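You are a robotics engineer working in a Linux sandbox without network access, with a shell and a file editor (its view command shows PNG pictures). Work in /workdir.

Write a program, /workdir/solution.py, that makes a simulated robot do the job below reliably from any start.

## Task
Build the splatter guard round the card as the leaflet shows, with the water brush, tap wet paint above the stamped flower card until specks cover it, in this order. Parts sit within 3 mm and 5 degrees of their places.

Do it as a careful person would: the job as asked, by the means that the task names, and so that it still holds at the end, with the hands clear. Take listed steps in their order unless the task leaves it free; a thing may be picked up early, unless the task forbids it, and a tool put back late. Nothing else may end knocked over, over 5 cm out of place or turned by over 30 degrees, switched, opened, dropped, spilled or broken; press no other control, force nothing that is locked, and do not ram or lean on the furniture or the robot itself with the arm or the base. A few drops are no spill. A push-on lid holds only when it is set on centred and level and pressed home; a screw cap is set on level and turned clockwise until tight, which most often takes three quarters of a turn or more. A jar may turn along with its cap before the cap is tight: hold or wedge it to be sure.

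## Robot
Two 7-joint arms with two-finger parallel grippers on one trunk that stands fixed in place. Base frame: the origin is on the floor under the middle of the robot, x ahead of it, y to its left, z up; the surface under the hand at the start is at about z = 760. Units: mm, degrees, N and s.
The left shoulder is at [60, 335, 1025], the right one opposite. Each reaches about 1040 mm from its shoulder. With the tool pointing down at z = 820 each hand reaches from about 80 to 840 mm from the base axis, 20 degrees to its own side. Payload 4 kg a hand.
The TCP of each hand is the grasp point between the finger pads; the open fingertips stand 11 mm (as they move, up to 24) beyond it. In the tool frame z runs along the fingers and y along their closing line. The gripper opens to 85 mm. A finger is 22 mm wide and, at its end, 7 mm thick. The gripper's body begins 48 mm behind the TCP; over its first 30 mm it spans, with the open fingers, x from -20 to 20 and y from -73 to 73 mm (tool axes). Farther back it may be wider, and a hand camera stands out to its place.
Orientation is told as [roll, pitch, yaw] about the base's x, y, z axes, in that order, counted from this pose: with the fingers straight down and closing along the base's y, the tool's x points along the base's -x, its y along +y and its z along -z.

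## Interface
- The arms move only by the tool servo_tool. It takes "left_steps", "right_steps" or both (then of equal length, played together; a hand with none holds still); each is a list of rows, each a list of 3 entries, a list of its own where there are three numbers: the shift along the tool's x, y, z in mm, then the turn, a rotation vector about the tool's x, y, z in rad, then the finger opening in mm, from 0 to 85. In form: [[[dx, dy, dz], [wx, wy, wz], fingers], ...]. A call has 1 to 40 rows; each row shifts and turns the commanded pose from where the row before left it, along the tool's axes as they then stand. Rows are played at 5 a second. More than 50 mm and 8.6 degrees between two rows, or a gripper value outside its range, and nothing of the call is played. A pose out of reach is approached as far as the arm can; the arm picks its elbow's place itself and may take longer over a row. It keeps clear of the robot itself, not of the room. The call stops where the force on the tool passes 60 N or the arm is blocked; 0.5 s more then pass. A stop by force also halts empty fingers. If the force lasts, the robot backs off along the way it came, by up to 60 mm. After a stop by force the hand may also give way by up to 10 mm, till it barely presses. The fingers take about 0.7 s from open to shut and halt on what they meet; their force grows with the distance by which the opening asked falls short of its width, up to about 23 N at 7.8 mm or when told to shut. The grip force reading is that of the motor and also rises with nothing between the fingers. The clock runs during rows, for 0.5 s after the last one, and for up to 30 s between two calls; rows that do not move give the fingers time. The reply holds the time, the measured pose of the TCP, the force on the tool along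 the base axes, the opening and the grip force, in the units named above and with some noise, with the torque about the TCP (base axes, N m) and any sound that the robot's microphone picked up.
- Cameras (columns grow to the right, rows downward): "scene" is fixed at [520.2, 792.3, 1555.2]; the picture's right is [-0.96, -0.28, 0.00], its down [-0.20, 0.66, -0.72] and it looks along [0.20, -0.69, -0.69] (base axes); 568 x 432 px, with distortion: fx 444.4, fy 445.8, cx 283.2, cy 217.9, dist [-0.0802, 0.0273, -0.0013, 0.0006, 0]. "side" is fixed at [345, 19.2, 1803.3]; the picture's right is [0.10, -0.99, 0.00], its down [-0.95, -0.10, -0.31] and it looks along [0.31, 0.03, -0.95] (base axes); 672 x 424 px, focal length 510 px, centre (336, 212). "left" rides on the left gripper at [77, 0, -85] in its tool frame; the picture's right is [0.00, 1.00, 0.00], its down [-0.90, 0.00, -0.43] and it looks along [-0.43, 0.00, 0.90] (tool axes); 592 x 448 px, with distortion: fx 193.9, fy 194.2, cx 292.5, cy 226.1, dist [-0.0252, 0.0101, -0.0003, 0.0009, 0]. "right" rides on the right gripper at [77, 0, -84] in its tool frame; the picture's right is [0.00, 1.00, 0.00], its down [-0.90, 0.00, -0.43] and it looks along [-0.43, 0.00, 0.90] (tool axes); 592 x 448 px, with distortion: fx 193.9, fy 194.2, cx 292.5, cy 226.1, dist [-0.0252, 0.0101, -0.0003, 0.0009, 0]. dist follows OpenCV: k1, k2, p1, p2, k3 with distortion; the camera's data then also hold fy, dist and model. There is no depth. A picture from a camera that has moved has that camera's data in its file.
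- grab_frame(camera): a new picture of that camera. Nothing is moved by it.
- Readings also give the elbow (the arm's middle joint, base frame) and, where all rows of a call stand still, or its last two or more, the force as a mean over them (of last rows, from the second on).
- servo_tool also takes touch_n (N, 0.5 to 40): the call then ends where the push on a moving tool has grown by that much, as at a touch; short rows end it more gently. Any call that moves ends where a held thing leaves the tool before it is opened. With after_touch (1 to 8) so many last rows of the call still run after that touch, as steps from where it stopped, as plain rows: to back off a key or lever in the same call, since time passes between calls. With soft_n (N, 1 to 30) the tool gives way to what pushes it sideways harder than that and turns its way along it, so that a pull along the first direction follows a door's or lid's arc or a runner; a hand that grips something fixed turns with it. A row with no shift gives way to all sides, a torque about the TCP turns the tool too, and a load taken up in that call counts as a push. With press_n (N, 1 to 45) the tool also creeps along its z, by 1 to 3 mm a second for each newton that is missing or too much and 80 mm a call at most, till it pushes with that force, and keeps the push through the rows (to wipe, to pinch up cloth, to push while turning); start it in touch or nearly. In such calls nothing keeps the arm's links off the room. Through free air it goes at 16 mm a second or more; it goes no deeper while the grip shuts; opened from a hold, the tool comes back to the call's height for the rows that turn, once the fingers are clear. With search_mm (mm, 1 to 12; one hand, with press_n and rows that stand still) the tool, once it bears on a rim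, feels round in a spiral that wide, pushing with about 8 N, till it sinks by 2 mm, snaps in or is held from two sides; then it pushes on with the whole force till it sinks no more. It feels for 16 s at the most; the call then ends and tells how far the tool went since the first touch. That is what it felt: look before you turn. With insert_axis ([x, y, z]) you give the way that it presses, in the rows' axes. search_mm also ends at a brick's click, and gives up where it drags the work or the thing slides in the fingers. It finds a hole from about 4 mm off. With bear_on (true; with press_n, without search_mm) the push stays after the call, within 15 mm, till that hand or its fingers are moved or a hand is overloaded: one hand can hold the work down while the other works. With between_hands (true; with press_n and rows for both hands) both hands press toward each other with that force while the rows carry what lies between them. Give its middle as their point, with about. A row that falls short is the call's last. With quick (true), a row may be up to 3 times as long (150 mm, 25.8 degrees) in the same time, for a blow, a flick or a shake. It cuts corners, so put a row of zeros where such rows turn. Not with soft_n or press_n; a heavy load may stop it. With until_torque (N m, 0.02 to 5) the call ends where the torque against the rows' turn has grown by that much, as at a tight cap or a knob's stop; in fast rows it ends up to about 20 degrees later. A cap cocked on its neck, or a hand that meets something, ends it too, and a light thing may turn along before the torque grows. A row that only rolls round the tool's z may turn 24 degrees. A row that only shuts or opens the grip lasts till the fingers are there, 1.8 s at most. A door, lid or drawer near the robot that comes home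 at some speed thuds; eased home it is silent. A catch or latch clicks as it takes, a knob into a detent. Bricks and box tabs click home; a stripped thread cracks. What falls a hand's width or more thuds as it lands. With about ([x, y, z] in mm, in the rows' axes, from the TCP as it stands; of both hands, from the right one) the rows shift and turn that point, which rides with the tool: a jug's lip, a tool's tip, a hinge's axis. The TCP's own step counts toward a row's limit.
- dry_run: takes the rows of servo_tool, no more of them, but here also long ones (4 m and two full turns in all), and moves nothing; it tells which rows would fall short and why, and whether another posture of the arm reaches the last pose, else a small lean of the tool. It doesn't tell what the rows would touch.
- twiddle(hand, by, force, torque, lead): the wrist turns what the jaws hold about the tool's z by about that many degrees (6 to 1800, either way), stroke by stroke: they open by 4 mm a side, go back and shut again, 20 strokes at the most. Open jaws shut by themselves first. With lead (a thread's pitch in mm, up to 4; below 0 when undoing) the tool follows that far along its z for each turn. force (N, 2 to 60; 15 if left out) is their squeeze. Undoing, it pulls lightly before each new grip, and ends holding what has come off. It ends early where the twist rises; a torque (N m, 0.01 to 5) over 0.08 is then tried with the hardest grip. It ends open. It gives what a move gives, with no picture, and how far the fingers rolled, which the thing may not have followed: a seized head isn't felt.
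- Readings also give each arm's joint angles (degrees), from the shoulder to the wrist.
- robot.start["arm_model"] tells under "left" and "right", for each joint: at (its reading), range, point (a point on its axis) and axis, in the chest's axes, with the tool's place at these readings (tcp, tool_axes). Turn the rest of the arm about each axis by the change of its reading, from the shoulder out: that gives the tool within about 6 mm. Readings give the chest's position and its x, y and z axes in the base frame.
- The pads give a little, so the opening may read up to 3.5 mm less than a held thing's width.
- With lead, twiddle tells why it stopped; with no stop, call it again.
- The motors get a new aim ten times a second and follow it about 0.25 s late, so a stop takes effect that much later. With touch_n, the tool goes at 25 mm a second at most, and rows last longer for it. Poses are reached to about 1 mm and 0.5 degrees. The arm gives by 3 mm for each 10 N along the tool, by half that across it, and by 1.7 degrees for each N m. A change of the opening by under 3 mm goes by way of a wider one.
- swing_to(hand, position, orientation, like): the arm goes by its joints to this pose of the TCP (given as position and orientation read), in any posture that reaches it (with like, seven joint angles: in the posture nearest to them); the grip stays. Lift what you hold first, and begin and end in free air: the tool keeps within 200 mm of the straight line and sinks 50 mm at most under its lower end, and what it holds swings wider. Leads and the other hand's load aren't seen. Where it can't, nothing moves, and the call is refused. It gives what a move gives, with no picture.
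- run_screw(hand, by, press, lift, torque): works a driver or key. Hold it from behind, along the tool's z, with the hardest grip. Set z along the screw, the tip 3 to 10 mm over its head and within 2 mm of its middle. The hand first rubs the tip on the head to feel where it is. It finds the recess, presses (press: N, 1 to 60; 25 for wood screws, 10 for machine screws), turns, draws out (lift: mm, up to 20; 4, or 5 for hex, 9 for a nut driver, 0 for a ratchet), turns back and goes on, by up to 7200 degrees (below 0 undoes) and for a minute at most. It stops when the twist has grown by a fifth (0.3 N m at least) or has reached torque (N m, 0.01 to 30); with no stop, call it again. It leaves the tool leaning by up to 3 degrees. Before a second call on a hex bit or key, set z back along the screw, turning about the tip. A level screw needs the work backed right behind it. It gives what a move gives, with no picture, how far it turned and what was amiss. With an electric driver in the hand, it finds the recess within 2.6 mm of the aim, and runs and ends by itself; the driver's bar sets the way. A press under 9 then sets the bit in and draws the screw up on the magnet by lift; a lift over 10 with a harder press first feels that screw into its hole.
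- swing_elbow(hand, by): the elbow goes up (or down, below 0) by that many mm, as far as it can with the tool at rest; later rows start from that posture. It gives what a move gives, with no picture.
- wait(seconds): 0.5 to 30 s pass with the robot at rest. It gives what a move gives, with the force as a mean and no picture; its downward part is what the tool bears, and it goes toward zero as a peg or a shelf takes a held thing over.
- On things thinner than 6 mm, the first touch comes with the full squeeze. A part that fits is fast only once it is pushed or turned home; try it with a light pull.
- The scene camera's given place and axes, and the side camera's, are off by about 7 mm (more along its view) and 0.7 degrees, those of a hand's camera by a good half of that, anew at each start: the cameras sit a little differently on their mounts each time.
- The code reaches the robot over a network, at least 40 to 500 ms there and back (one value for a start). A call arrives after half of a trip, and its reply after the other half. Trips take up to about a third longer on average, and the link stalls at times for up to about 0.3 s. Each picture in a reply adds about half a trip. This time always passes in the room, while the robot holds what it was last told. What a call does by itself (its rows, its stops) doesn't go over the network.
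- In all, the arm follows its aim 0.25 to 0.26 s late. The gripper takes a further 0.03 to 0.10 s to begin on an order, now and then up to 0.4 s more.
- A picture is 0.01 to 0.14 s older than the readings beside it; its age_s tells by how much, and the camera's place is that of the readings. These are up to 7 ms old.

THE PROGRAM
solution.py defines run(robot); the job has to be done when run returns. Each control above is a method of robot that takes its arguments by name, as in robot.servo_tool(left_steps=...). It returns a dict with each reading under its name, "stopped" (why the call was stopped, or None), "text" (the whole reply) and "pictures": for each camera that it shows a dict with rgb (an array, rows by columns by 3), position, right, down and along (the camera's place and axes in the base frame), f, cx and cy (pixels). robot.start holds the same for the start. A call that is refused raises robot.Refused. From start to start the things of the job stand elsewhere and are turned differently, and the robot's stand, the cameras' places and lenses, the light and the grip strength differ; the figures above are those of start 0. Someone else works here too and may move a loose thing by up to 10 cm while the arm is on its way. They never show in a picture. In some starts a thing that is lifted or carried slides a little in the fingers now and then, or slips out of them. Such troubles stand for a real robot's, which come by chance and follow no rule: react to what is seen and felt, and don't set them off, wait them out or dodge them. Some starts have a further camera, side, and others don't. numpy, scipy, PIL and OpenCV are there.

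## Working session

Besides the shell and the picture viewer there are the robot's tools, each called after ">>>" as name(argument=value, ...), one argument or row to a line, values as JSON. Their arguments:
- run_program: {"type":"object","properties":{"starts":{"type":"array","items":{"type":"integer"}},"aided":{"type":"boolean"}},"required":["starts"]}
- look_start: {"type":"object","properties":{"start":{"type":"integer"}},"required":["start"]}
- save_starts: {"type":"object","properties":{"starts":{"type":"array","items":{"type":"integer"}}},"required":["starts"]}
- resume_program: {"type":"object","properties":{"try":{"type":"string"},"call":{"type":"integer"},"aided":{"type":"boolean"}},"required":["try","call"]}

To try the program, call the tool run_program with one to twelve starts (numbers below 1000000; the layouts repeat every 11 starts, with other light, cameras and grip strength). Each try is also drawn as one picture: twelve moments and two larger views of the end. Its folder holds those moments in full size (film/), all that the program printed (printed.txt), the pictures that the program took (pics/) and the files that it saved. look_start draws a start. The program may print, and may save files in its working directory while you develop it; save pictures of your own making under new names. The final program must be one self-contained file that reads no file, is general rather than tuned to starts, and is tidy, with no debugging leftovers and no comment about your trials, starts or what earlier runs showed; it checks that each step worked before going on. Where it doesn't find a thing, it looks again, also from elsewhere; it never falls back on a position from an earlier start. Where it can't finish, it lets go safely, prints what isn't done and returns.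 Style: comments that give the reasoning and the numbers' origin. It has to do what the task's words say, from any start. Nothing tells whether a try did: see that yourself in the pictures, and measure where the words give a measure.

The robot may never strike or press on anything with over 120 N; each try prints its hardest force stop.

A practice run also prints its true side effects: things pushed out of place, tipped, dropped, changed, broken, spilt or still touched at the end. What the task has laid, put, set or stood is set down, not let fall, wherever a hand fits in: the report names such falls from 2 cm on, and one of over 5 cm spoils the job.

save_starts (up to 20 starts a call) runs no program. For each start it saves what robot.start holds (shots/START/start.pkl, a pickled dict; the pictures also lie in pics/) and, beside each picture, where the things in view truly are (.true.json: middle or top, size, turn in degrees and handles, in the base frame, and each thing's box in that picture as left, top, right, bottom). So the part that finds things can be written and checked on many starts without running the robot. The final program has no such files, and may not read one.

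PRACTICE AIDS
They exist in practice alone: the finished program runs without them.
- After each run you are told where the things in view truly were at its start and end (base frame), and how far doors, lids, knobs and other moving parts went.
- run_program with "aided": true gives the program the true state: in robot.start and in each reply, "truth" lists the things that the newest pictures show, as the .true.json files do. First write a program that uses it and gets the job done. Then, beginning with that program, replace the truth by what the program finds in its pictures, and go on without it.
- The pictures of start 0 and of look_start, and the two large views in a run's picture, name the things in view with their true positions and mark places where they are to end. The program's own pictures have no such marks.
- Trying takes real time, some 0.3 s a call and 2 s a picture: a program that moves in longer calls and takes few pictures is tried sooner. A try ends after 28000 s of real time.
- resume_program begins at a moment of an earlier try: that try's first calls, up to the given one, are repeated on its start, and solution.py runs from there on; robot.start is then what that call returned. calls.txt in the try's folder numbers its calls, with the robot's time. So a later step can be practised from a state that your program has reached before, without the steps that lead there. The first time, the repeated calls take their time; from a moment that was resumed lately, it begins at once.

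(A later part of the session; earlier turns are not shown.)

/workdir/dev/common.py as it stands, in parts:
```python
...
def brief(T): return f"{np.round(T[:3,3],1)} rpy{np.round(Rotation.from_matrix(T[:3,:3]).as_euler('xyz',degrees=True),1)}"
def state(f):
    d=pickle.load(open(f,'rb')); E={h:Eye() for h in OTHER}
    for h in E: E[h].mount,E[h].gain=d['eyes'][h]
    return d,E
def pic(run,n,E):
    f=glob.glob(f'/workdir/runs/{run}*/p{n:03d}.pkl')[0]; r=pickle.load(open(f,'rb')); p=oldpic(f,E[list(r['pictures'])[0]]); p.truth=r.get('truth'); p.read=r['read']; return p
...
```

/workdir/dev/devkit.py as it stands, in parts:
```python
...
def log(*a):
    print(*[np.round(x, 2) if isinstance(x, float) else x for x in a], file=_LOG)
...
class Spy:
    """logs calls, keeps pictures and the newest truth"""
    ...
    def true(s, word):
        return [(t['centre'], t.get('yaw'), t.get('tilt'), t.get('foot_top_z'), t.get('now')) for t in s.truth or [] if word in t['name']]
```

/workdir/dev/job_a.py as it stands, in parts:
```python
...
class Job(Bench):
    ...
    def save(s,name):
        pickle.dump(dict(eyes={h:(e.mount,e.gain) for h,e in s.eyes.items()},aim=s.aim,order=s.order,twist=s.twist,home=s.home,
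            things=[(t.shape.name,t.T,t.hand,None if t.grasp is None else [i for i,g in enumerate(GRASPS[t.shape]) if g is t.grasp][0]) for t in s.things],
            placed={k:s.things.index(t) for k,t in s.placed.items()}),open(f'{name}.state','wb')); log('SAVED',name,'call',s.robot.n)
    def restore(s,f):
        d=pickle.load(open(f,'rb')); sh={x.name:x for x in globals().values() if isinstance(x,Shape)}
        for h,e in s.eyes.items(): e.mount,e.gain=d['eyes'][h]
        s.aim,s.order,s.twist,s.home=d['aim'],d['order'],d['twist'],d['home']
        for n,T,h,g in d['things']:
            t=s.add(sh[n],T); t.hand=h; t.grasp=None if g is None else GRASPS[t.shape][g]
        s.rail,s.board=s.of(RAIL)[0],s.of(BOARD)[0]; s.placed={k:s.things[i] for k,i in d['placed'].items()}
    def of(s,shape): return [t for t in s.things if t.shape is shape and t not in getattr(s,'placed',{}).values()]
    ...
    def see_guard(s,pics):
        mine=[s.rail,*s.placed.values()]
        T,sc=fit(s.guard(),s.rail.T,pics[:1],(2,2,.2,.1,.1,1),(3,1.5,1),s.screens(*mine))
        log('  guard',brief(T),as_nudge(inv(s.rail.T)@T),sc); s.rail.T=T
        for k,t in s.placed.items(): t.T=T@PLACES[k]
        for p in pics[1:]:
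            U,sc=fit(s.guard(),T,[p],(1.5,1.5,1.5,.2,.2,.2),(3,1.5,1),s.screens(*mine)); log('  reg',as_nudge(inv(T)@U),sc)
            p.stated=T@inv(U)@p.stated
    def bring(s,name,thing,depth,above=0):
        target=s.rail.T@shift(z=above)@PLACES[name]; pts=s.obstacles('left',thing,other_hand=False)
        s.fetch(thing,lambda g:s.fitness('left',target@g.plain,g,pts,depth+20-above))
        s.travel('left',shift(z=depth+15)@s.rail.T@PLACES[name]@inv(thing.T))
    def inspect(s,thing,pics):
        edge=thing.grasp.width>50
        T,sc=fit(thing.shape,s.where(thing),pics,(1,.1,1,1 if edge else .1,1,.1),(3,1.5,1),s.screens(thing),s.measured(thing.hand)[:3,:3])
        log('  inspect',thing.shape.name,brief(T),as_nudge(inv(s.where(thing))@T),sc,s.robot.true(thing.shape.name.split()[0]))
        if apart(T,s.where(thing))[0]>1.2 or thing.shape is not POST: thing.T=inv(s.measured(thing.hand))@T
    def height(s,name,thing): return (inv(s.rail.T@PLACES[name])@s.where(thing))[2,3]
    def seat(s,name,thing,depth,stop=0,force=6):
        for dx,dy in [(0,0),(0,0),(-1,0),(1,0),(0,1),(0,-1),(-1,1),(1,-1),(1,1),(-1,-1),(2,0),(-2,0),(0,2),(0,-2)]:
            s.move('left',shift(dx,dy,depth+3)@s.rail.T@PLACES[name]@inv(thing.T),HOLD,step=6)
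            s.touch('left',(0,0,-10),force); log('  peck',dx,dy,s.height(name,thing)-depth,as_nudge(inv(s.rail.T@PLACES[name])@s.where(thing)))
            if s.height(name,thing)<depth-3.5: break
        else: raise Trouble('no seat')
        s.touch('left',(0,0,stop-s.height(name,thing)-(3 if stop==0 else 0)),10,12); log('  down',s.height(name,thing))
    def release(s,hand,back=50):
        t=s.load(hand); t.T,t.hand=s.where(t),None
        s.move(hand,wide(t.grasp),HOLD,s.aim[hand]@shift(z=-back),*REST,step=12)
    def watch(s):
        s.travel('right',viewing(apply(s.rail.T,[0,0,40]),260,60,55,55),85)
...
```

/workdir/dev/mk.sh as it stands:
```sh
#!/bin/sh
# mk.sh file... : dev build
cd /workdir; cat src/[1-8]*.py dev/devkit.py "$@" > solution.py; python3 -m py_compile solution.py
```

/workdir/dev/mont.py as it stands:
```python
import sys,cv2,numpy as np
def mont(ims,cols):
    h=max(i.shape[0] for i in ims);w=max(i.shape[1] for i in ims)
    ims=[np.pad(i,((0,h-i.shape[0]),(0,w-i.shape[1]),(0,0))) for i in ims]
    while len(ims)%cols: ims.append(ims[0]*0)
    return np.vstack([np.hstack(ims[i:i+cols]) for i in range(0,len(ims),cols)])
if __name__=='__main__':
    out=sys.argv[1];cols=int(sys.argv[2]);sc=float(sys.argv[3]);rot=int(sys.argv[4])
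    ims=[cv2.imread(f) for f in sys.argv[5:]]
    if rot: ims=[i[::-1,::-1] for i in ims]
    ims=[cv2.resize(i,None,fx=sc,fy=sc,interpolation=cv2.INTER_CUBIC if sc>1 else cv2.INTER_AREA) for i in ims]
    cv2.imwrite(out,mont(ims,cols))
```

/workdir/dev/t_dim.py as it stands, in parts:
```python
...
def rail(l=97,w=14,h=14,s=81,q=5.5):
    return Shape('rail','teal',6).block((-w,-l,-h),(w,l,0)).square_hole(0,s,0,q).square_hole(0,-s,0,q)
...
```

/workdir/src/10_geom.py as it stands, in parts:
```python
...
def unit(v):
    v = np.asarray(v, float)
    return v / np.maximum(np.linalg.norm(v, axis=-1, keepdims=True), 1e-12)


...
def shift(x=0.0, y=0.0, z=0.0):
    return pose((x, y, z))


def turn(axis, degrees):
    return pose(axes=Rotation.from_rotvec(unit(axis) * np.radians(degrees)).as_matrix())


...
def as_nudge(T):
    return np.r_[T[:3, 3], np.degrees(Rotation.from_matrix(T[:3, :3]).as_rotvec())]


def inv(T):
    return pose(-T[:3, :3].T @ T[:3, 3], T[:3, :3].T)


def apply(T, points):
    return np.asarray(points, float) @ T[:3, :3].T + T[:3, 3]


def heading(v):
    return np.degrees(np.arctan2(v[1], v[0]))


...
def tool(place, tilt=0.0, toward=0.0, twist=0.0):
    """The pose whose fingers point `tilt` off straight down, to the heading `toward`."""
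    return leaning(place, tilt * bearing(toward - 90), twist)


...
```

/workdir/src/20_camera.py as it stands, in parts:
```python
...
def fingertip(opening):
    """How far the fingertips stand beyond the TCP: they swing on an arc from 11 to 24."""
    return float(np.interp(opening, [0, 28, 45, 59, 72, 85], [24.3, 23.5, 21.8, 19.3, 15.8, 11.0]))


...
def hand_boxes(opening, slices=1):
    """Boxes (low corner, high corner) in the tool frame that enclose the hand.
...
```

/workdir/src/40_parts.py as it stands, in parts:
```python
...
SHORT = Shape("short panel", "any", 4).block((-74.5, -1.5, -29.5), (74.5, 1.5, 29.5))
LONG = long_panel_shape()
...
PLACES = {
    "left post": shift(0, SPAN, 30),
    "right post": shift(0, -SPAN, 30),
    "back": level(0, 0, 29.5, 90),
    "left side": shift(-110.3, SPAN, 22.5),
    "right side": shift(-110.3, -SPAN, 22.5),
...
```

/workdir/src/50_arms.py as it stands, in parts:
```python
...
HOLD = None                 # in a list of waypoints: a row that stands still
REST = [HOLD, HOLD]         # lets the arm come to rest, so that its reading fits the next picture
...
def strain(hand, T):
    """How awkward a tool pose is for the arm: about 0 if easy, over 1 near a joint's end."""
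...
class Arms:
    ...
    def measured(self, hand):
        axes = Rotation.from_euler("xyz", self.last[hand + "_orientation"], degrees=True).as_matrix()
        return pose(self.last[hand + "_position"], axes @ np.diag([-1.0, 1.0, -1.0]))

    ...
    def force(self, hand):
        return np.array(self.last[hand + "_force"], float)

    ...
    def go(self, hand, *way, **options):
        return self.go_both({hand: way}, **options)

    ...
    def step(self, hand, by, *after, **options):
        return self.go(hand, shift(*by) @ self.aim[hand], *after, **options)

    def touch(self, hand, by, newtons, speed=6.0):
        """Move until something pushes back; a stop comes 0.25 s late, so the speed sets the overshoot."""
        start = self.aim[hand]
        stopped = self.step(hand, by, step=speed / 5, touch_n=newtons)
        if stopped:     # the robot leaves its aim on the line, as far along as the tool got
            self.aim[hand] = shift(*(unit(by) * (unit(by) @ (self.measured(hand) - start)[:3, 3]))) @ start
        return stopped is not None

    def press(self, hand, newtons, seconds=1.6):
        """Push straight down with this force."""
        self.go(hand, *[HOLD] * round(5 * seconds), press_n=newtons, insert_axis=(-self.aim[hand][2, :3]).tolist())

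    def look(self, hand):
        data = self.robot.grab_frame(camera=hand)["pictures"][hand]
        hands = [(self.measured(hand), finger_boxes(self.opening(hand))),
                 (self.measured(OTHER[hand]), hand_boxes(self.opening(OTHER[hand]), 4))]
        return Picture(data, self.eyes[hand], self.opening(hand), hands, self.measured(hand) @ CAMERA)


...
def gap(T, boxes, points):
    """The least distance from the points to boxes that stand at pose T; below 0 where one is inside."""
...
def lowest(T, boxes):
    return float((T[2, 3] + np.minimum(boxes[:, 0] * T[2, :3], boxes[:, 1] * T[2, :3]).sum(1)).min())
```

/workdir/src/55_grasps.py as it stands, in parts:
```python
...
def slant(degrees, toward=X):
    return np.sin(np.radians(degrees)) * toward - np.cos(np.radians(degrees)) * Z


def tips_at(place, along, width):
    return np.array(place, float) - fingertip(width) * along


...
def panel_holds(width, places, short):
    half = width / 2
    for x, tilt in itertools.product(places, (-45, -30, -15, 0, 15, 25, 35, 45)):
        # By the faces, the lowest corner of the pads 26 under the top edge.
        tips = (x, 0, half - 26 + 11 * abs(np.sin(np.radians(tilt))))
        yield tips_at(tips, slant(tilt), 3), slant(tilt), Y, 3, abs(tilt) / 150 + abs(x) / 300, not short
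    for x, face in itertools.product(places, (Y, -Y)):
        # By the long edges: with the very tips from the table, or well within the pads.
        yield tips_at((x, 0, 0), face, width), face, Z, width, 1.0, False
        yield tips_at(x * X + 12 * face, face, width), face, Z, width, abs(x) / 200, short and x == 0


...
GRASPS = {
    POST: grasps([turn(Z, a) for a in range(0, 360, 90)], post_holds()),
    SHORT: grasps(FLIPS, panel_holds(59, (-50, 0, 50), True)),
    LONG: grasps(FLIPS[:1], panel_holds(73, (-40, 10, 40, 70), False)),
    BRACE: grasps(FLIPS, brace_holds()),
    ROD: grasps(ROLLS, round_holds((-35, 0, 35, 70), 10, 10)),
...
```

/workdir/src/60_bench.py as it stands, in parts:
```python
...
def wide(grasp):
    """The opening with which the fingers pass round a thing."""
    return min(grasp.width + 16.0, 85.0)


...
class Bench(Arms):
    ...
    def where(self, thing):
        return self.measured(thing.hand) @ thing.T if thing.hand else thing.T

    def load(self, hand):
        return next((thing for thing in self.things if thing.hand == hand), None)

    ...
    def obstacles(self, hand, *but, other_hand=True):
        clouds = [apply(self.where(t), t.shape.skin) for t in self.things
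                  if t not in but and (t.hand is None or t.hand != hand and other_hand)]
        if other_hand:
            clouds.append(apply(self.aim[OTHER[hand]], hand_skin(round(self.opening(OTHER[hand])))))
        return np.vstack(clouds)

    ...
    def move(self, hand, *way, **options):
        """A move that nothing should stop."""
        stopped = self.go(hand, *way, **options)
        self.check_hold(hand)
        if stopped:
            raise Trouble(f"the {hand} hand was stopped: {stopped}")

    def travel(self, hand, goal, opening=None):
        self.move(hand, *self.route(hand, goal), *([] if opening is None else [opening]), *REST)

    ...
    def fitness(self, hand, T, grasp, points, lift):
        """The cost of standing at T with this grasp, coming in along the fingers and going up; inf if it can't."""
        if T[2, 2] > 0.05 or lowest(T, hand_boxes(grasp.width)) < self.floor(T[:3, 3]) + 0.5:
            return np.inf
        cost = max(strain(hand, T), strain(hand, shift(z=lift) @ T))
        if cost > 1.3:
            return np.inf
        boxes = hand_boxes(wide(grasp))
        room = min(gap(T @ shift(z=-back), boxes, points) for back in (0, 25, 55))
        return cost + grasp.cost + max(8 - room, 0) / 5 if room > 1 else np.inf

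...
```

>>> resume_program(
  try="008_start0",
  call=21,
  aided=true,
)

```text
start 0: the program crashed; ended at 87 s after 35 calls; force stops 0; side effects: none; picture: runs/012_start0/film.png
truly, at the start (base frame, mm): grooved post middle [617.0, -103.0, 812.0], turned -90.0 degrees; long guard panel middle [691.0, 15.0, 805.0], turned 0.0 degrees; grooved post middle [618.0, -248.0, 801.0], turned -38.0 degrees; long guard panel middle [691.0, -23.0, 805.0], turned 0.0 degrees; short guard panel middle [687.0, -61.0, 798.0], turned 0.0 degrees; wooden guard brace middle [687.0, -150.0, 774.0], turned 0.0 degrees; wooden tapping rod middle [687.0, -186.0, 786.0], turned -90.0 degrees; water brush middle [710.0, 116.0, 770.0], turned 90.0 degrees; stamped flower card middle [743.0, 278.0, 763.0], its own corners [[635.0, 322.0, 763.0], [636.0, 233.0, 763.0], [852.0, 235.0, 763.0], [851.0, 323.0, 763.0]], 100% lying open; water brush head middle [640.0, 116.0, 770.0], turned 90.0 degrees; small project board middle [687.0, -85.0, 773.0], turned -90.0 degrees; cutting mat middle [801.0, 350.0, 761.0], turned -90.0 degrees; sponge middle [845.0, -325.0, 776.0]
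truly, at the end (base frame, mm): grooved post middle [876.0, 359.0, 808.0], turned 0.0 degrees; long guard panel middle [691.0, 15.0, 805.0], turned 0.0 degrees; grooved post middle [876.0, 198.0, 808.0], turned 0.0 degrees; long guard panel middle [691.0, -23.0, 805.0], turned 0.0 degrees; short guard panel middle [687.0, -61.0, 798.0], turned 0.0 degrees; wooden guard brace middle [687.0, -150.0, 774.0], turned 0.0 degrees; wooden tapping rod middle [687.0, -186.0, 786.0], turned -90.0 degrees; water brush middle [710.0, 116.0, 770.0], turned 90.0 degrees; stamped flower card middle [743.0, 278.0, 763.0], its own corners [[635.0, 322.0, 763.0], [636.0, 233.0, 763.0], [852.0, 235.0, 763.0], [851.0, 323.0, 763.0]], 100% lying open; green guard rail middle [876.0, 279.0, 770.0], turned -90.0 degrees; brush cover middle [956.0, 94.0, 771.0], turned 20.0 degrees; cutting mat middle [801.0, 350.0, 761.0], turned -90.0 degrees; splatter guard leaflet middle [984.0, 360.0, 902.0], turned -90.0 degrees; water brush head middle [640.0, 116.0, 770.0], turned 90.0 degrees; craft heat tool middle [1095.0, 250.0, 786.0], turned -90.0 degrees; rinse jar middle [900.0, -50.0, 801.0], turned -90.0 degrees
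Traceback (most recent call last):
  File "solution.py", line 1204, in run
    t=j.of(SHORT)[0]; j.bring('back',t,73,32); j.watch(); j.save('d')
                      ~~~~~~~^^^^^^^^^^^^^^^^
  File "solution.py", line 1177, in bring
    s.fetch(thing,lambda g:s.fitness('left',target@g.plain,g,pts,depth+20-above))
    ~~~~~~~^^^^^^^^^^^^^^^^^^^^^^^^^^^^^^^^^^^^^^^^^^^^^^^^^^^^^^^^^^^^^^^^^^^^^^
  File "solution.py", line 1073, in fetch
    for hand, grasp in self.plan(thing, ends):
                       ~~~~~~~~~^^^^^^^^^^^^^
  File "solution.py", line 1040, in plan
    raise Trouble(f"no hand can get at the {thing.shape.name}")
<run_path>.Trouble: no hand can get at the short panel
```

```bash
cd /workdir; cat > dev/l.sh <<'E'
#!/bin/sh
# last log, without plain calls
d=${D:-$(ls -d /workdir/runs/*/ | tail -1)}
grep -v "^#[0-9]* pic" $d/log.txt | grep "^[^#]\|stopped\|press_n\|sound\|reach\|short" | sed "s/'stopped': 'stopped in row \([0-9]*\) (\([a-z]*\) hand): the force on the tool changed[^']*'/touch row \1/" | cut -c1-${1:-230}
E
chmod +x dev/l.sh; dev/l.sh
```

```text
take left post [-2.1  0.  15.4] rpy[180. -32.   0.] 28
  refit post [ 616.9 -103.3  810.8] rpy[ -0.   -0.  -89.9] moved [-0.04 -0.12  0.03  0.    0.   -0.13] score 0.88
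  inspect post [875.8 358.9 834.3] rpy[0.2 0.3 0.1] [-0.05  0.    0.05 -0.    0.31 -0.  ] 0.59 [([876.0, 359.0, 836.0], 0.0, 1, [794.0, 878.0], None), ([618.0, -248.0, 801.0], -38.0, 0, [760.0, 843.0], None)]
  peck 0 0 -7.69 [-0.21 -0.13  2.31  0.09 -0.24  0.09]
  down -0.39
#14 t51.5  L8 [874.3, 358.9, 821.1] F[-5.2, -0.2, 14.4] w27.8 q[9, 63, 30, 57, -47, 36, 30] {'press_n': 15, 'insert_axis': [-0.53, 0.0, 0.85]}  
  guard [876.4 279.2 776.9] rpy[ 0.  0. -0.] [ 0.75  0.4  -0.05  0.02 -0.01 -0.  ] 0.78
[([876.0, 359.0, 808.0], 0.0, 0, [767.0, 850.0], None), ([618.0, -248.0, 801.0], -38.0, 0, [760.0, 843.0], None)] [([876.0, 279.0, 770.0], -90.0, 0, [763.0, 777.0], None)]
take left post [-2.1  0.  15.4] rpy[180. -32.   0.] 28
  refit post [ 617.9 -248.9  799.8] rpy[ -0.   -0.  -37.6] moved [-0.13 -0.31  0.02  0.   -0.    0.58] score 0.77
  inspect post [878.4 202.3 830.6] rpy[0. 1. 0.] [-0.07 -0.05  0.6   0.03  1.07  0.  ] 0.72 [([876.0, 359.0, 808.0], 0.0, 0, [767.0, 850.0], None), ([878.0, 202.0, 832.0], 0.0, 0, [791.0, 874.0], None)]
  peck 0 0 -7.53 [-0.33 -0.82  2.47  0.07 -0.12  0.09]
  down -0.83
#32 t82.7  L8 [874.5, 198.0, 820.7] F[-5.9, 1.4, 13.8] w27.7 q[25, 66, 38, 53, -42, 38, 9] {'press_n': 15, 'insert_axis': [-0.53, 0.0, 0.85]}  
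  guard [876.2 278.2 777. ] rpy[ 0.  -0.   0.1] [-0.16 -0.98  0.05  0.03 -0.01  0.12] 0.82
[([876.0, 359.0, 808.0], 0.0, 0, [767.0, 850.0], None), ([876.0, 198.0, 808.0], 0.0, 0, [767.0, 850.0], None)] [([876.0, 279.0, 770.0], -90.0, 0, [763.0, 777.0], None)]
SAVED c call 35
```

```bash
cd /workdir; python3 - <<'E'
s=open('src/50_arms.py').read()
s=s.replace('''        """Push straight down with this force."""
        self.go(hand, *[HOLD] * round(5 * seconds), press_n=newtons, insert_axis=(-self.aim[hand][2, :3]).tolist())
''','''        """Push straight down. The arm gives twice as much along the tool, so it creeps twice as far that way."""
        way = unit(-self.aim[hand][2, :3] * [1, 1, 2])
        self.go(hand, *[HOLD] * round(5 * seconds), press_n=newtons, insert_axis=way.tolist())
''')
open('src/50_arms.py','w').write(s)
E
cat >> dev/common.py <<'E'
class Fake:
    def __init__(s,read): s.start=read; s.n=0
def job(statefile,read,src='/workdir/dev/job_a.py'):
    exec(open(src).read(),globals()); j=Job(Fake(read)); j.restore(statefile); return j
E
cat > dev/t1.py <<'E'
exec(open('/workdir/dev/common.py').read())
d,E=state('runs/012_start0/c.state'); j=job('runs/012_start0/c.state',pic('012',35,E).read)
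t=j.of(SHORT)[0]; pts=j.obstacles('left',t,other_hand=False)
target=j.rail.T@shift(z=32)@PLACES['back']
for g in GRASPS[SHORT][::4]:
    if g.final: T=target@g.plain; print(brief(T),j.fitness('left',T,g,pts,60),strain('left',T),lowest(T,hand_boxes(59)),gap(T,hand_boxes(75),pts))
for g in GRASPS[SHORT][::8]:
    T=t.T@g.T; print(brief(T),j.fitness('right',T,g,pts,60),strain('right',T),gap(T,hand_boxes(19),pts),gap(T,hand_boxes(19,3),pts))
E
python3 dev/t1.py
```

```text
[883.5 278.1 838.5] rpy[ 90.    0.  -89.9] inf 100.0 770.8851133867927 -16.72876739501953
[883.5 278.1 838.5] rpy[-90.   -0.   90.1] inf 100.0 770.8851133867927 -16.72876739501953
[868.9 278.1 838.5] rpy[90.  -0.  90.1] 0.2512514807858949 0.2512514807858949 770.8845403135798 11.5
[868.9 278.1 838.5] rpy[-90.    0.  -89.9] 0.0022426797551729533 0.0022426797551729533 770.8845403135798 11.5
[654.3 -61.3 826.7] rpy[-179.9  -45.  -179.9] inf 100.0 -4.775354385375977 -4.775354385375977
[649.3 -61.3 828.2] rpy[-179.9  -30.  -179.9] inf 100.0 -3.8014793395996094 -1.8816089630126953
[643.5 -61.3 828. ] rpy[-179.9  -15.  -179.9] inf 1.3228319128550312 -2.1233043670654297 2.205439567565918
[637.2 -61.3 826. ] rpy[-179.9   -0.  -179.9] inf 0.5300282623035825 -0.6409788131713867 2.6926212310791016
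[631.  -61.4 828. ] rpy[-179.9   15.  -179.9] inf 0.4631927093222208 -0.12980270385742188 3.030712604522705
[627.  -61.4 828.4] rpy[-179.9   25.  -179.8] inf 0.41478843736653914 -3.0933685302734375 -0.1438617706298828
[623.3 -61.4 827.9] rpy[-179.9   35.  -179.8] inf 0.3657237185311331 -3.7403945922851562 -3.0745182037353516
[620.1 -61.4 826.7] rpy[-179.9   45.  -179.8] inf 0.3188485274571791 -4.861421585083008 -4.861421585083008
[704.3 -61.2 826.7] rpy[-179.9  -45.  -179.9] inf 100.0 -6.13277006149292 -6.13277006149292
[699.3 -61.2 828.2] rpy[-179.9  -30.  -179.9] inf 100.0 -3.8602523803710938 -1.668731689453125
[693.5 -61.2 828. ] rpy[-179.9  -15.  -179.9] inf 100.0 -1.4849929809570312 1.630031704902649
[687.2 -61.2 826. ] rpy[-179.9   -0.  -179.9] inf 0.5639172343937972 -0.6769037246704102 2.621309280395508
[681.  -61.2 828. ] rpy[-179.9   15.  -179.9] inf 0.5032980862507951 -1.4120969772338867 1.9732418060302734
[677.  -61.3 828.4] rpy[-179.9   25.  -179.8] inf 0.4593176111359781 -2.746659278869629 -0.3469257354736328
[673.3 -61.3 827.9] rpy[-179.9   35.  -179.8] inf 0.41451377776750153 -3.7949867248535156 -3.5638866424560547
[670.1 -61.3 826.7] rpy[-179.9   45.  -179.8] inf 0.37132588119237536 -5.391706466674805 -5.391706466674805
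[754.3 -61.1 826.7] rpy[-179.9  -45.  -179.9] inf 100.0 -5.39488410949707 -5.39488410949707
[749.3 -61.1 828.2] rpy[-179.9  -30.  -179.9] inf 100.0 -3.9124221801757812 -1.140420913696289
[743.5 -61.1 828. ] rpy[-179.9  -15.  -179.9] inf 100.0 -1.5256376266479492 1.927724838256836
[737.2 -61.1 826. ] rpy[-179.9   -0.  -179.9] inf 100.0 -0.7172918319702148 2.557874917984009
[731.  -61.1 828. ] rpy[-179.9   15.  -179.9] inf 0.5396869971840884 -1.5191307067871094 1.627373456954956
[727.  -61.1 828.3] rpy[-179.9   25.  -179.8] inf 0.4997988077213778 -3.2799816131591797 -0.4087038040161133
[723.3 -61.2 827.9] rpy[-179.9   35.  -179.8] inf 0.459088582157785 -3.847156524658203 -2.6803064346313477
[720.1 -61.2 826.7] rpy[-179.9   45.  -179.8] inf 0.41967277124196667 -6.117827892303467 -6.117827892303467
[637.3 -80.7 798.3] rpy[  90.1   -0.  -179.9] inf 1.3455212401842374 -30.381044387817383 -30.381044387817383
[637.2 -68.7 798.3] rpy[  90.1   -0.  -179.9] inf 1.3048609878224804 -30.392745971679688 -30.392745971679688
[637.2 -42.1 798.2] rpy[89.9  0.   0.1] inf 100.0 -23.979232788085938 -23.979232788085938
[637.2 -54.1 798.3] rpy[89.9  0.   0.1] inf 100.0 -16.5543212890625 -16.5543212890625
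[687.3 -80.6 798.3] rpy[  90.1   -0.  -179.9] inf 1.3292655713498327 -30.38088607788086 -30.38088607788086
[687.2 -68.6 798.3] rpy[  90.1   -0.  -179.9] inf 1.2920679642568453 -30.39258575439453 -30.39258575439453
[687.2 -42.  798.2] rpy[89.9  0.   0.1] inf 100.0 -23.020816802978516 -23.020816802978516
[687.2 -54.  798.2] rpy[89.9  0.   0.1] inf 100.0 -16.516403198242188 -16.516403198242188
[737.3 -80.5 798.3] rpy[  90.1   -0.  -179.9] inf 1.315492052897823 -30.3807430267334 -30.3807430267334
[737.2 -68.5 798.3] rpy[  90.1   -0.  -179.9] inf 1.281218514602772 -30.392444610595703 -30.392444610595703
[737.2 -41.9 798.2] rpy[89.9  0.   0.1] inf 100.0 -16.13603401184082 -16.13603401184082
[737.2 -53.9 798.2] rpy[89.9  0.   0.1] inf 100.0 -16.309860229492188 -16.309860229492188
```

```bash
cd /workdir; python3 - <<'E'
s=open('src/55_grasps.py').read()
old=s[s.index("    for x, tilt in itertools.product(places, (-45"):s.index("    for x, face in")]
s=s.replace(old,'''    for x, tilt, depth in itertools.product(places, (-45, -30, -15, 0, 15, 25, 35, 45), (26, 18)):
        # By the faces, with the lowest corner of the pads that far under the top edge.
        tips = (x, 0, half - depth + 11 * abs(np.sin(np.radians(tilt))))
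        cost = abs(tilt) / 150 + abs(x) / 300 + (26 - depth) / 30
        yield tips_at(tips, slant(tilt), 3), slant(tilt), Y, 3, cost, not short
''')
open('src/55_grasps.py','w').write(s)
s=open('src/60_bench.py').read()
s=s.replace("boxes = hand_boxes(wide(grasp))\n","boxes = hand_boxes(wide(grasp), 3)\n").replace("return min(grasp.width + 16.0, 85.0)","return min(grasp.width + (12.0 if grasp.width < 12 else 16.0), 85.0)")
open('src/60_bench.py','w').write(s)
E
cat > dev/main_a.py <<'E'
def run(robot):
    j=Job(Spy(robot)); j.restore('/workdir/runs/012_start0/c.state')
    t=j.of(SHORT)[0]; j.bring('back',t,73,32); j.watch(); j.save('d')
    p=[j.look('left'),j.look('right')]; j.see_guard(p); j.inspect(t,p)
E
dev/mk.sh dev/job_a.py dev/main_a.py; tail -3 runs/012_start0/calls.txt
```

```text
54 83.7 s servo_tool
55 87.2 s servo_tool
56 87.3 s grab_frame
```

>>> resume_program(
  try="012_start0",
  call=55,
  aided=true,
)

```text
start 0: the program ran to its end; ended at 131 s after 22 calls; force stops 0; side effects: guard back is still touched; picture: runs/013_start0/film.png
truly, at the start (base frame, mm): grooved post middle [617.0, -103.0, 812.0], turned -90.0 degrees; long guard panel middle [691.0, 15.0, 805.0], turned 0.0 degrees; grooved post middle [618.0, -248.0, 801.0], turned -38.0 degrees; long guard panel middle [691.0, -23.0, 805.0], turned 0.0 degrees; short guard panel middle [687.0, -61.0, 798.0], turned 0.0 degrees; wooden guard brace middle [687.0, -150.0, 774.0], turned 0.0 degrees; wooden tapping rod middle [687.0, -186.0, 786.0], turned -90.0 degrees; water brush middle [710.0, 116.0, 770.0], turned 90.0 degrees; stamped flower card middle [743.0, 278.0, 763.0], its own corners [[635.0, 322.0, 763.0], [636.0, 233.0, 763.0], [852.0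, 235.0, 763.0], [851.0, 323.0, 763.0]], 100% lying open; water brush head middle [640.0, 116.0, 770.0], turned 90.0 degrees; small project board middle [687.0, -85.0, 773.0], turned -90.0 degrees; cutting mat middle [801.0, 350.0, 761.0], turned -90.0 degrees; sponge middle [845.0, -325.0, 776.0]
truly, at the end (base frame, mm): grooved post middle [876.0, 359.0, 808.0], turned 0.0 degrees; long guard panel middle [691.0, 15.0, 805.0], turned 0.0 degrees; grooved post middle [876.0, 198.0, 808.0], turned 0.0 degrees; long guard panel middle [691.0, -23.0, 805.0], turned 0.0 degrees; short guard panel middle [874.0, 279.0, 894.0], turned -90.0 degrees; wooden guard brace middle [687.0, -150.0, 774.0], turned 0.0 degrees; wooden tapping rod middle [687.0, -186.0, 786.0], turned -90.0 degrees; water brush middle [710.0, 116.0, 770.0], turned 90.0 degrees; stamped flower card middle [743.0, 278.0, 763.0], its own corners [[635.0, 322.0, 763.0], [636.0, 233.0, 763.0], [852.0, 235.0, 763.0], [851.0, 323.0, 763.0]], 100% lying open; green guard rail middle [876.0, 279.0, 770.0], turned -90.0 degrees; splatter guard leaflet middle [984.0, 360.0, 902.0], turned -90.0 degrees; cutting mat middle [801.0, 350.0, 761.0], turned -90.0 degrees; brush cover middle [956.0, 94.0, 771.0], turned 20.0 degrees; water brush head middle [640.0, 116.0, 770.0], turned 90.0 degrees; craft heat tool middle [1095.0, 250.0, 786.0], turned -90.0 degrees; rinse jar middle [900.0, -50.0, 801.0], turned -90.0 degrees
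truly, parts that move: water brush tuft turns from 0 (shut) to 65 (open) degrees: 0 at the start, 0 to 0 on the way, 0 at the end
```

```bash
cd /workdir; cut -c1-200 runs/013*/log.txt; rm -f view/a.png; python3 dev/mont.py view/a.png 3 1 0 $(ls runs/013_start0/pics/*.png | tail -5)
```

```text
take right short panel [-50.    0.   35.7] rpy[180.   0.   0.] 3
#1 t91.8  L13 [480.0, 429.1, 997.1] F[0.4, 0.2, -1.0] w44.0 q[20, 16, 46, 103, -18, 58, 32]   cpu1.5
#2 t96.5  R15 [635.2, -63.6, 888.3] F[-0.1, -0.3, 0.2] w15.1 q[23, 52, -4, 53, 4, 75, -27]   
#3 pic right 
  refit short panel [687.5 -61.  798.2] rpy[-0.1 -0.   0. ] moved [ 0.27  0.25 -0.04 -0.   -0.01 -0.09] score 0.99
#4 t99.0  R8 [636.6, -62.1, 832.3] F[0.9, 0.3, -0.1] w15.1 q[23, 56, -4, 57, 4, 68, -27]   
#5 t100.2  R3 [637.9, -61.1, 833.7] F[-0.3, -0.2, 0.9] w15.1   
#6 t101.4  R2 [637.9, -61.1, 833.6] F[0.3, 0.1, -0.5] w2.9   
#7 t102.8  R4 [638.1, -61.0, 854.0] F[-0.5, -0.2, -0.3] w2.9   
take left short panel [0.  7.3 0. ] rpy[ -90.    0. -180.] 59
#8 t105.7  R11 [449.2, 79.1, 926.3] F[0.2, 0.6, -0.8] w2.9 q[-2, 40, -42, 105, -35, 24, 3]   
#9 t108.5  L10 [499.9, 147.1, 943.4] F[0.6, 0.0, 0.4] w75.5 q[13, 33, 26, 104, -62, 74, 44]   
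#10 pic left 
#11 pic right 
  refit short panel [497.9 104.1 901.2] rpy[44.5  0.3  0.5] moved [-0.71 -0.17  0.49 -0.83  0.06  0.07] score 0.97
#12 t111.0  L8 [497.0, 109.8, 902.4] F[-0.3, -1.0, -0.8] w75.5 q[15, 37, 23, 107, -68, 68, 49]   
#13 t112.2  L3 [497.0, 109.7, 903.5] F[0.7, -0.2, 0.1] w75.5   
#14 t113.4  L3 [497.5, 108.3, 904.7] F[-0.9, 0.0, -0.2] w75.5   
#15 t114.6  L3 [498.4, 108.8, 904.6] F[0.8, 0.8, 0.4] w75.5   
#16 t115.8  L3 [497.9, 109.1, 905.0] F[-0.1, -0.3, -0.3] w75.5   
#17 t117.2  L2 [498.0, 109.5, 905.3] F[0.3, 0.4, 1.5] w58.9   
#18 t119.5  R7 [451.6, 30.1, 976.2] F[0.2, 0.0, 0.9] w18.7   
#19 t126.4  L21 [867.1, 278.5, 894.1] F[0.3, -0.1, 0.2] w58.9 q[-1, 68, -11, 92, -4, -70, 102]   
#20 t130.8  R16 [813.6, 189.7, 923.6] F[0.6, -0.1, 0.1] w85.2 q[14, 70, -38, 47, -2, 16, 45]   
SAVED d call 20
#21 pic left 
#22 pic right 
  guard [876.6 278.4 776.7] rpy[ 0.1 -0.  -0. ] [ 0.38  0.21 -0.29  0.08 -0.03 -0.11] 0.82
  reg [-0.4  -0.15  0.72  0.   -0.03  0.07] 0.83
  inspect short panel [874.9 279.1 894.2] rpy[-0.8 -0.2 90.5] [ 0.41 -1.58 -0.11 -0.96 -0.01  0.31] 0.89 [([874.0, 279.0, 894.0], -90.0, 180, [865.0, 924.0], None)]
```

View /workdir/view/a.png

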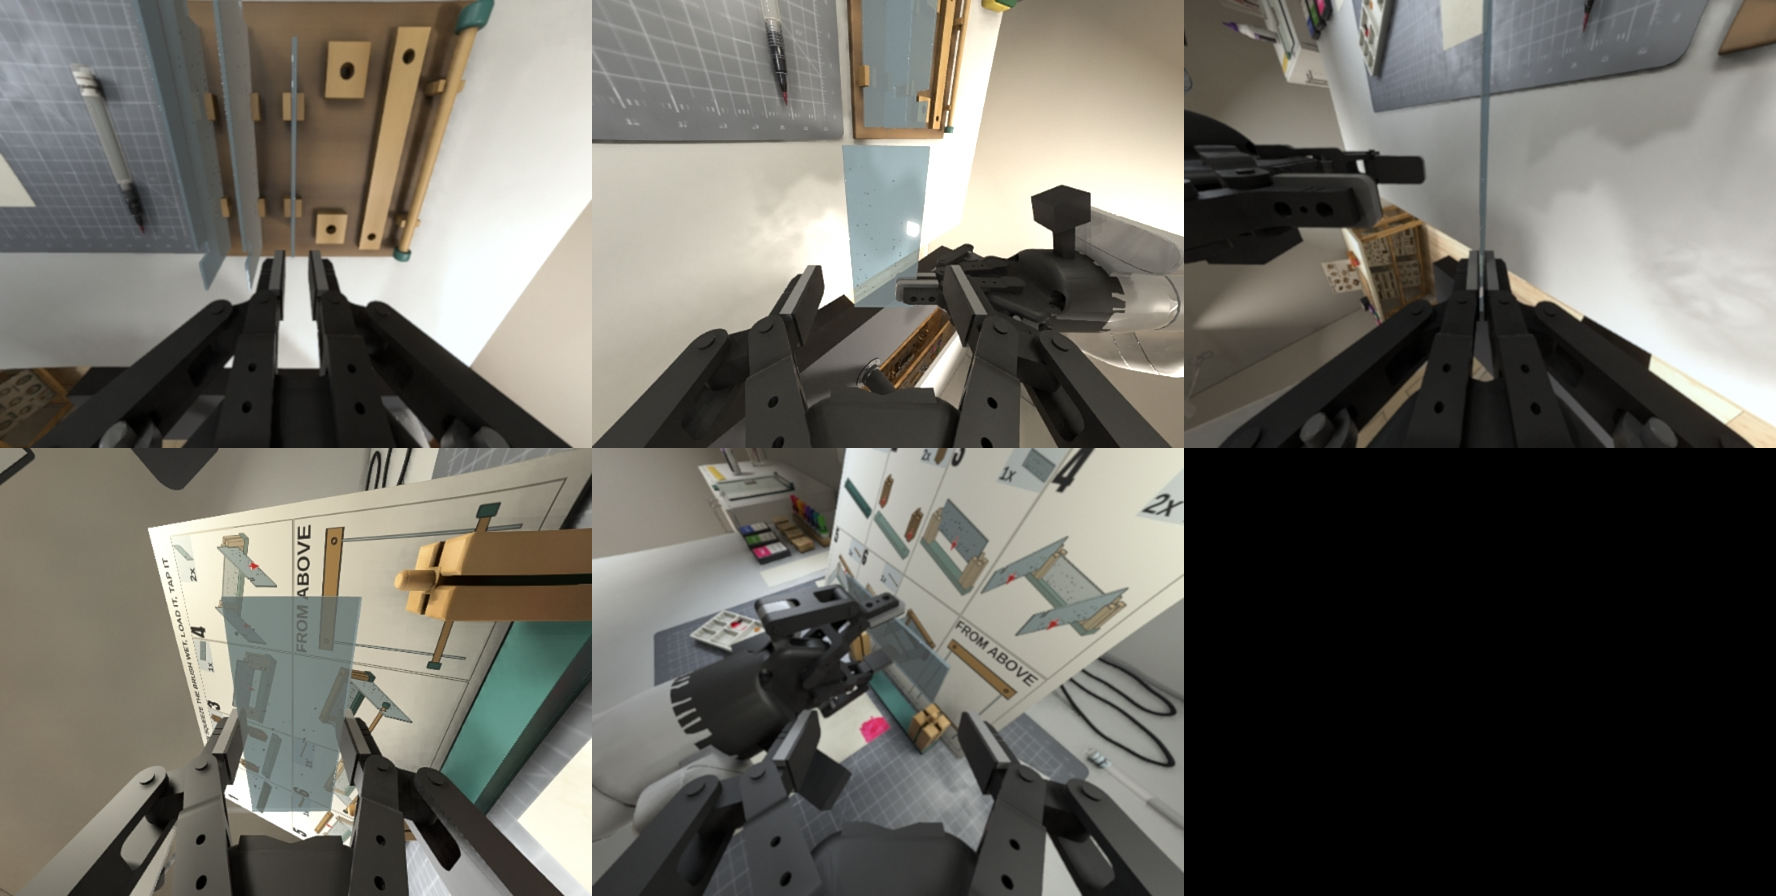

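```bash
cd /workdir; cat > dev/main_a.py <<'E'
def run(robot):
    j=Job(Spy(robot)); j.restore('/workdir/runs/013_start0/d.state'); t=j.load('left'); name='back'
    for k in range(2):
        p=[j.look('left'),j.look('right')]; j.see_guard(p); j.inspect(t,p)
        j.move('left',shift(0,0,77)@j.rail.T@PLACES[name]@inv(t.T),*REST,step=6)
    rng=np.random.default_rng(0)
    j.touch('left',(0,0,-14),2)
    for k in range(24):
        d=rng.uniform(-1.2,1.2,2)*(k>3)
        j.move('left',shift(*d,63)@j.rail.T@PLACES[name]@inv(t.T),HOLD,step=6)
        st=j.touch('left',(0,0,-9),4); log('  peck',d,st,as_nudge(inv(j.rail.T)@j.where(t)@inv(PLACES[name])@shift(z=-60))[3:],apply(inv(j.rail.T)@j.where(t),[0,0,-29.5])-[0,0,60],j.force('left'))
        j.step('left',(0,0,63-j.height(name,t)),step=5)
        if k%8==7: p=[j.look('left'),j.look('right')]; j.see_guard(p); j.inspect(t,p)
E
dev/mk.sh dev/job_a.py dev/main_a.py
```

```text
(no output)
```

>>> resume_program(
  try="013_start0",
  call=75,
  aided=true,
)

```text
start 0: the program ran to its end; ended at 237 s after 85 calls; force stops 0; side effects: guard back is still touched; picture: runs/014_start0/film.png
truly, at the start (base frame, mm): grooved post middle [617.0, -103.0, 812.0], turned -90.0 degrees; long guard panel middle [691.0, 15.0, 805.0], turned 0.0 degrees; grooved post middle [618.0, -248.0, 801.0], turned -38.0 degrees; long guard panel middle [691.0, -23.0, 805.0], turned 0.0 degrees; short guard panel middle [687.0, -61.0, 798.0], turned 0.0 degrees; wooden guard brace middle [687.0, -150.0, 774.0], turned 0.0 degrees; wooden tapping rod middle [687.0, -186.0, 786.0], turned -90.0 degrees; water brush middle [710.0, 116.0, 770.0], turned 90.0 degrees; stamped flower card middle [743.0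, 278.0, 763.0], its own corners [[635.0, 322.0, 763.0], [636.0, 233.0, 763.0], [852.0, 235.0, 763.0], [851.0, 323.0, 763.0]], 100% lying open; water brush head middle [640.0, 116.0, 770.0], turned 90.0 degrees; small project board middle [687.0, -85.0, 773.0], turned -90.0 degrees; cutting mat middle [801.0, 350.0, 761.0], turned -90.0 degrees; sponge middle [845.0, -325.0, 776.0]
truly, at the end (base frame, mm): grooved post middle [876.0, 359.0, 808.0], turned 0.0 degrees; long guard panel middle [691.0, 15.0, 805.0], turned 0.0 degrees; grooved post middle [876.0, 198.0, 808.0], turned 0.0 degrees; long guard panel middle [691.0, -23.0, 805.0], turned 0.0 degrees; short guard panel middle [875.0, 278.0, 870.0], turned -90.0 degrees; wooden guard brace middle [687.0, -150.0, 774.0], turned 0.0 degrees; wooden tapping rod middle [687.0, -186.0, 786.0], turned -90.0 degrees; water brush middle [710.0, 116.0, 770.0], turned 90.0 degrees; stamped flower card middle [743.0, 278.0, 763.0], its own corners [[635.0, 322.0, 763.0], [636.0, 233.0, 763.0], [852.0, 235.0, 763.0], [851.0, 323.0, 763.0]], 100% lying open; green guard rail middle [876.0, 279.0, 770.0], turned -90.0 degrees; splatter guard leaflet middle [984.0, 360.0, 902.0], turned -90.0 degrees; cutting mat middle [801.0, 350.0, 761.0], turned -90.0 degrees; brush cover middle [956.0, 94.0, 771.0], turned 20.0 degrees; water brush head middle [640.0, 116.0, 770.0], turned 90.0 degrees; craft heat tool middle [1095.0, 250.0, 786.0], turned -90.0 degrees; rinse jar middle [900.0, -50.0, 801.0], turned -90.0 degrees
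```

```bash
cd /workdir; dev/l.sh | grep -v "^#"
```

```text
  guard [876.8 278.5 776.7] rpy[ 0.1 -0.  -0.1] [ 0.52  0.3  -0.3   0.08 -0.04 -0.15] 0.85
  reg [-0.61 -0.16  0.59 -0.01 -0.02  0.08] 0.82
  inspect short panel [875.  279.2 894.2] rpy[-0.7 -0.2 90.5] [ 0.42 -1.58 -0.11 -0.94 -0.01  0.31] 0.89 [([874.0, 279.0, 894.0], -90.0, 180, [865.0, 924.0], None)]
  guard [877.  278.5 776.5] rpy[ 0.1 -0.   0.2] [ 0.2   0.02 -0.13  0.   -0.01  0.21] 0.79
  reg [-0.75  0.07  0.4   0.02 -0.02 -0.02] 0.81
  inspect short panel [877.3 279.1 882.1] rpy[-0.2  0.  90.1] [ 0.02 -0.14 -0.04  0.15  0.02  0.09] 0.9 [([877.0, 279.0, 882.0], -90.0, 180, [853.0, 912.0], None)]
  peck [ 0. -0.] True [ 0.65 -0.24  0.17] [ 0.59  2.21 -0.64] [-0.5 -0.2  2.3]
  peck [-0. -0.] False [0.06 0.16 0.18] [-0.53  1.58 -6.8 ] [ 0.4 -0.2  0.5]
  peck [0. 0.] False [0.06 0.16 0.18] [-0.03  0.08 -6.5 ] [1.1 0.  0.8]
  peck [0. 0.] False [0.06 0.16 0.18] [-0.83  0.39 -6.3 ] [0.6 0.1 0.2]
  peck [0.1  1.04] True [ 0.35 -0.04  0.18] [ 0.08  1.75 -0.27] [-0.1  0.5  0.4]
  peck [ 0.76 -1.19] True [-0.45 -0.24 -0.02] [ 1.38 -1.59 -0.15] [-0.2  0.1  1.4]
  peck [ 0.86 -1.12] True [-0.65 -0.34 -0.12] [ 2.03 -1.31 -0.53] [-0.3 -0.5  0.6]
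  peck [ 0.55 -0.78] True [-0.35 -0.24 -0.12] [ 0.38 -0.45 -0.15] [ 0.  -0.2  1.9]
  guard [877.  278.8 776.5] rpy[ 0.1 -0.1  0.2] [ 0.04  0.26 -0.01 -0.01 -0.03  0.03] 0.73
  reg [-0.7  -0.16  0.09  0.03 -0.03 -0.06] 0.8
  inspect short panel [877.4 277.1 868.4] rpy[ 0.1 -0.3 90.1] [-0.07 -0.04  0.01  0.2   0.03  0.04] 0.89 [([877.0, 277.0, 869.0], -90.0, 180, [839.0, 899.0], None)]
  peck [0.87 0.1 ] True [-0.27 -0.01 -0.31] [ 1.31 -1.09  0.17] [-1.5  0.6  0.5]
  peck [-0.48 -0.19] False [-0.07 -0.01 -0.21] [-0.89 -0.38 -5.93] [ 0.3 -0.2  0. ]
  peck [-1.13 -0.9 ] True [-0.27 -0.11 -0.41] [-1.04 -1.1  -0.02] [-0.2 -1.2  0.5]
  peck [0.41 0.35] True [ 0.63 -0.22 -0.01] [ 1.72  1.71 -0.7 ] [0.9 0.1 1.2]
  peck [ 0.28 -0.28] False [-0.07  0.09 -0.01] [ 0.16  0.45 -6.05] [-0.2  0.3 -0.4]
  peck [1.19 1.15] True [ 0.53 -0.22 -0.11] [ 1.53  1.55 -0.4 ] [ 0.1 -0.3  0.2]
  peck [0.45 0.36] True [ 0.33 -0.01 -0.01] [ 0.92  0.66 -0.23] [-1.  -0.3  1.6]
  peck [ 0.45 -0.27] False [ 0.33 -0.01 -0.01] [ 0.31  1.45 -5.33] [ 0.3 -0.5  0.2]
  guard [876.8 278.6 776.4] rpy[ 0.1 -0.1  0.3] [-0.17 -0.2  -0.1  -0.02 -0.01  0.08] 0.77
  reg [-0.54  0.04  0.27  0.   -0.   -0.02] 0.81
  inspect short panel [876.4 279.7 868.4] rpy[-0.1 -0.5 90.1] [ 0.06  0.1   0.    0.01 -0.02 -0.07] 0.89 [([876.0, 280.0, 869.0], -90.0, 180, [839.0, 899.0], None)]
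  peck [-0.88  0.53] True [-0.03 -0.09  0.24] [-1.66  0.57  0.18] [-0.3  1.   2.1]
  peck [ 0.06 -0.46] False [ 0.07 -0.09  0.24] [ 0.52 -1.2  -7.62] [ 0.5 -0.5 -0.5]
  peck [-0.03  0.93] False [ 0.07 -0.09  0.24] [ 1.23  1.2  -6.12] [-0.9 -0.3 -0.4]
  peck [ 1.04 -0.34] True [ 0.27 -0.09 -0.36] [ 1.64 -0.07 -0.22] [-0.4  0.   1.2]
  peck [ 0.17 -0.43] False [ 0.07 -0.09 -0.26] [-0.17 -0.36 -6.42] [ 1.   0.4 -0.5]
  peck [ 0.23 -0.39] False [0.07 0.01 0.24] [ 0.57 -1.1  -6.13] [-0.3 -0.1  0.1]
  peck [-0.26  0.94] False [ 0.07 -0.09  0.24] [-0.07  0.61 -4.32] [1.  0.8 0.2]
  peck [-0.65  0.3 ] False [0.07 0.01 0.24] [-0.13  0.21 -5.33] [ 0.2 -0.3  0.1]
  guard [877.  278.5 776.4] rpy[ 0.1 -0.1  0.4] [ 0.16 -0.07 -0.01  0.01 -0.05  0.1 ] 0.75
  reg [-0.68  0.26  0.07  0.01 -0.01 -0.05] 0.81
  inspect short panel [875.4 278.3 869.1] rpy[-0.1 -0.2 90.5] [ 0.03 -0.05  0.01  0.09 -0.02  0.  ] 0.85 [([875.0, 278.0, 870.0], -90.0, 180, [840.0, 899.0], None)]
```

```bash
cd /workdir; cat >> dev/job_a.py <<'E'
    def lower_back(s,t):
        R=s.rail.T; T=s.aim['left']; side=-np.sign(T[2,1])
        lip=np.array([0,side*42.5,fingertip(85)])
        def at(x,z,pitch):
            U=R@turn(Y,pitch)@inv(R)@T
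            return shift(*(apply(R,[x,0,z])-apply(U,lip)))@U
        t.T,t.hand=R@PLACES['back'],None
        s.move('left',68,76,shift(x=4)@T,85,HOLD,step=4)
        s.move('left',at(6,12,20),HOLD,step=6,swing=3); s.look('right'); log(s.robot.true('short'))
        s.move('left',at(-15,12,20),step=5); s.move('left',at(-60,40,20),*REST); s.look('right'); log(s.robot.true('short'))
    def push(s,point,newtons=12,tilt=30):
        yaw=heading(s.rail.T[:3,0]); T=tool((0,0,0),tilt,yaw,yaw)
        T=shift(*(apply(s.rail.T,point)-apply(T,[4,0,fingertip(0)])))@T
        s.move('left',0); s.travel('left',shift(z=25)@T)
        s.touch('left',(0,0,-30),4,12); log('push touch',(s.measured('left')-T)[:3,3]); s.press('left',newtons); log('push',(s.measured('left')-T)[:3,3]); s.look('right')
        s.step('left',(0,0,30),*REST,step=15)
    def side(s,name):
        t=max(s.of(LONG),key=lambda t:t.T[1,3]); s.bring(name,t,60)
        for k in range(2):
            p=[s.look('left')]; s.see_guard(p); s.inspect(t,p)
            if not k: s.move('left',shift(0,0,64)@s.rail.T@PLACES[name]@inv(t.T),*REST,step=6)
        s.seat(name,t,59,force=4); s.press('left',10); s.step('left',(0,0,1.5),HOLD); s.release('left'); s.placed[name]=t
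        s.see_guard([s.look('left')]); log(s.robot.true('long'),s.robot.true('rail'))
E
cat > dev/main_a.py <<'E'
def run(robot):
    j=Job(Spy(robot)); j.restore('/workdir/runs/013_start0/d.state'); t=j.load('left'); name='back'
    p=[j.look('left'),j.look('right')]; j.see_guard(p); j.inspect(t,p)
    j.move('left',shift(0,0,77)@j.rail.T@PLACES[name]@inv(t.T),*REST,step=6)
    j.touch('left',(0,0,-14),2)
    j.seat(name,t,60,32,4); j.lower_back(t); j.placed[name]=t; j.push([0,0,59]); log(j.robot.true('short'),j.robot.true('rail')); j.save('e')
    j.side('left side'); j.side('right side'); j.save('f')
E
dev/mk.sh dev/job_a.py dev/main_a.py
```

```text
(no output)
```

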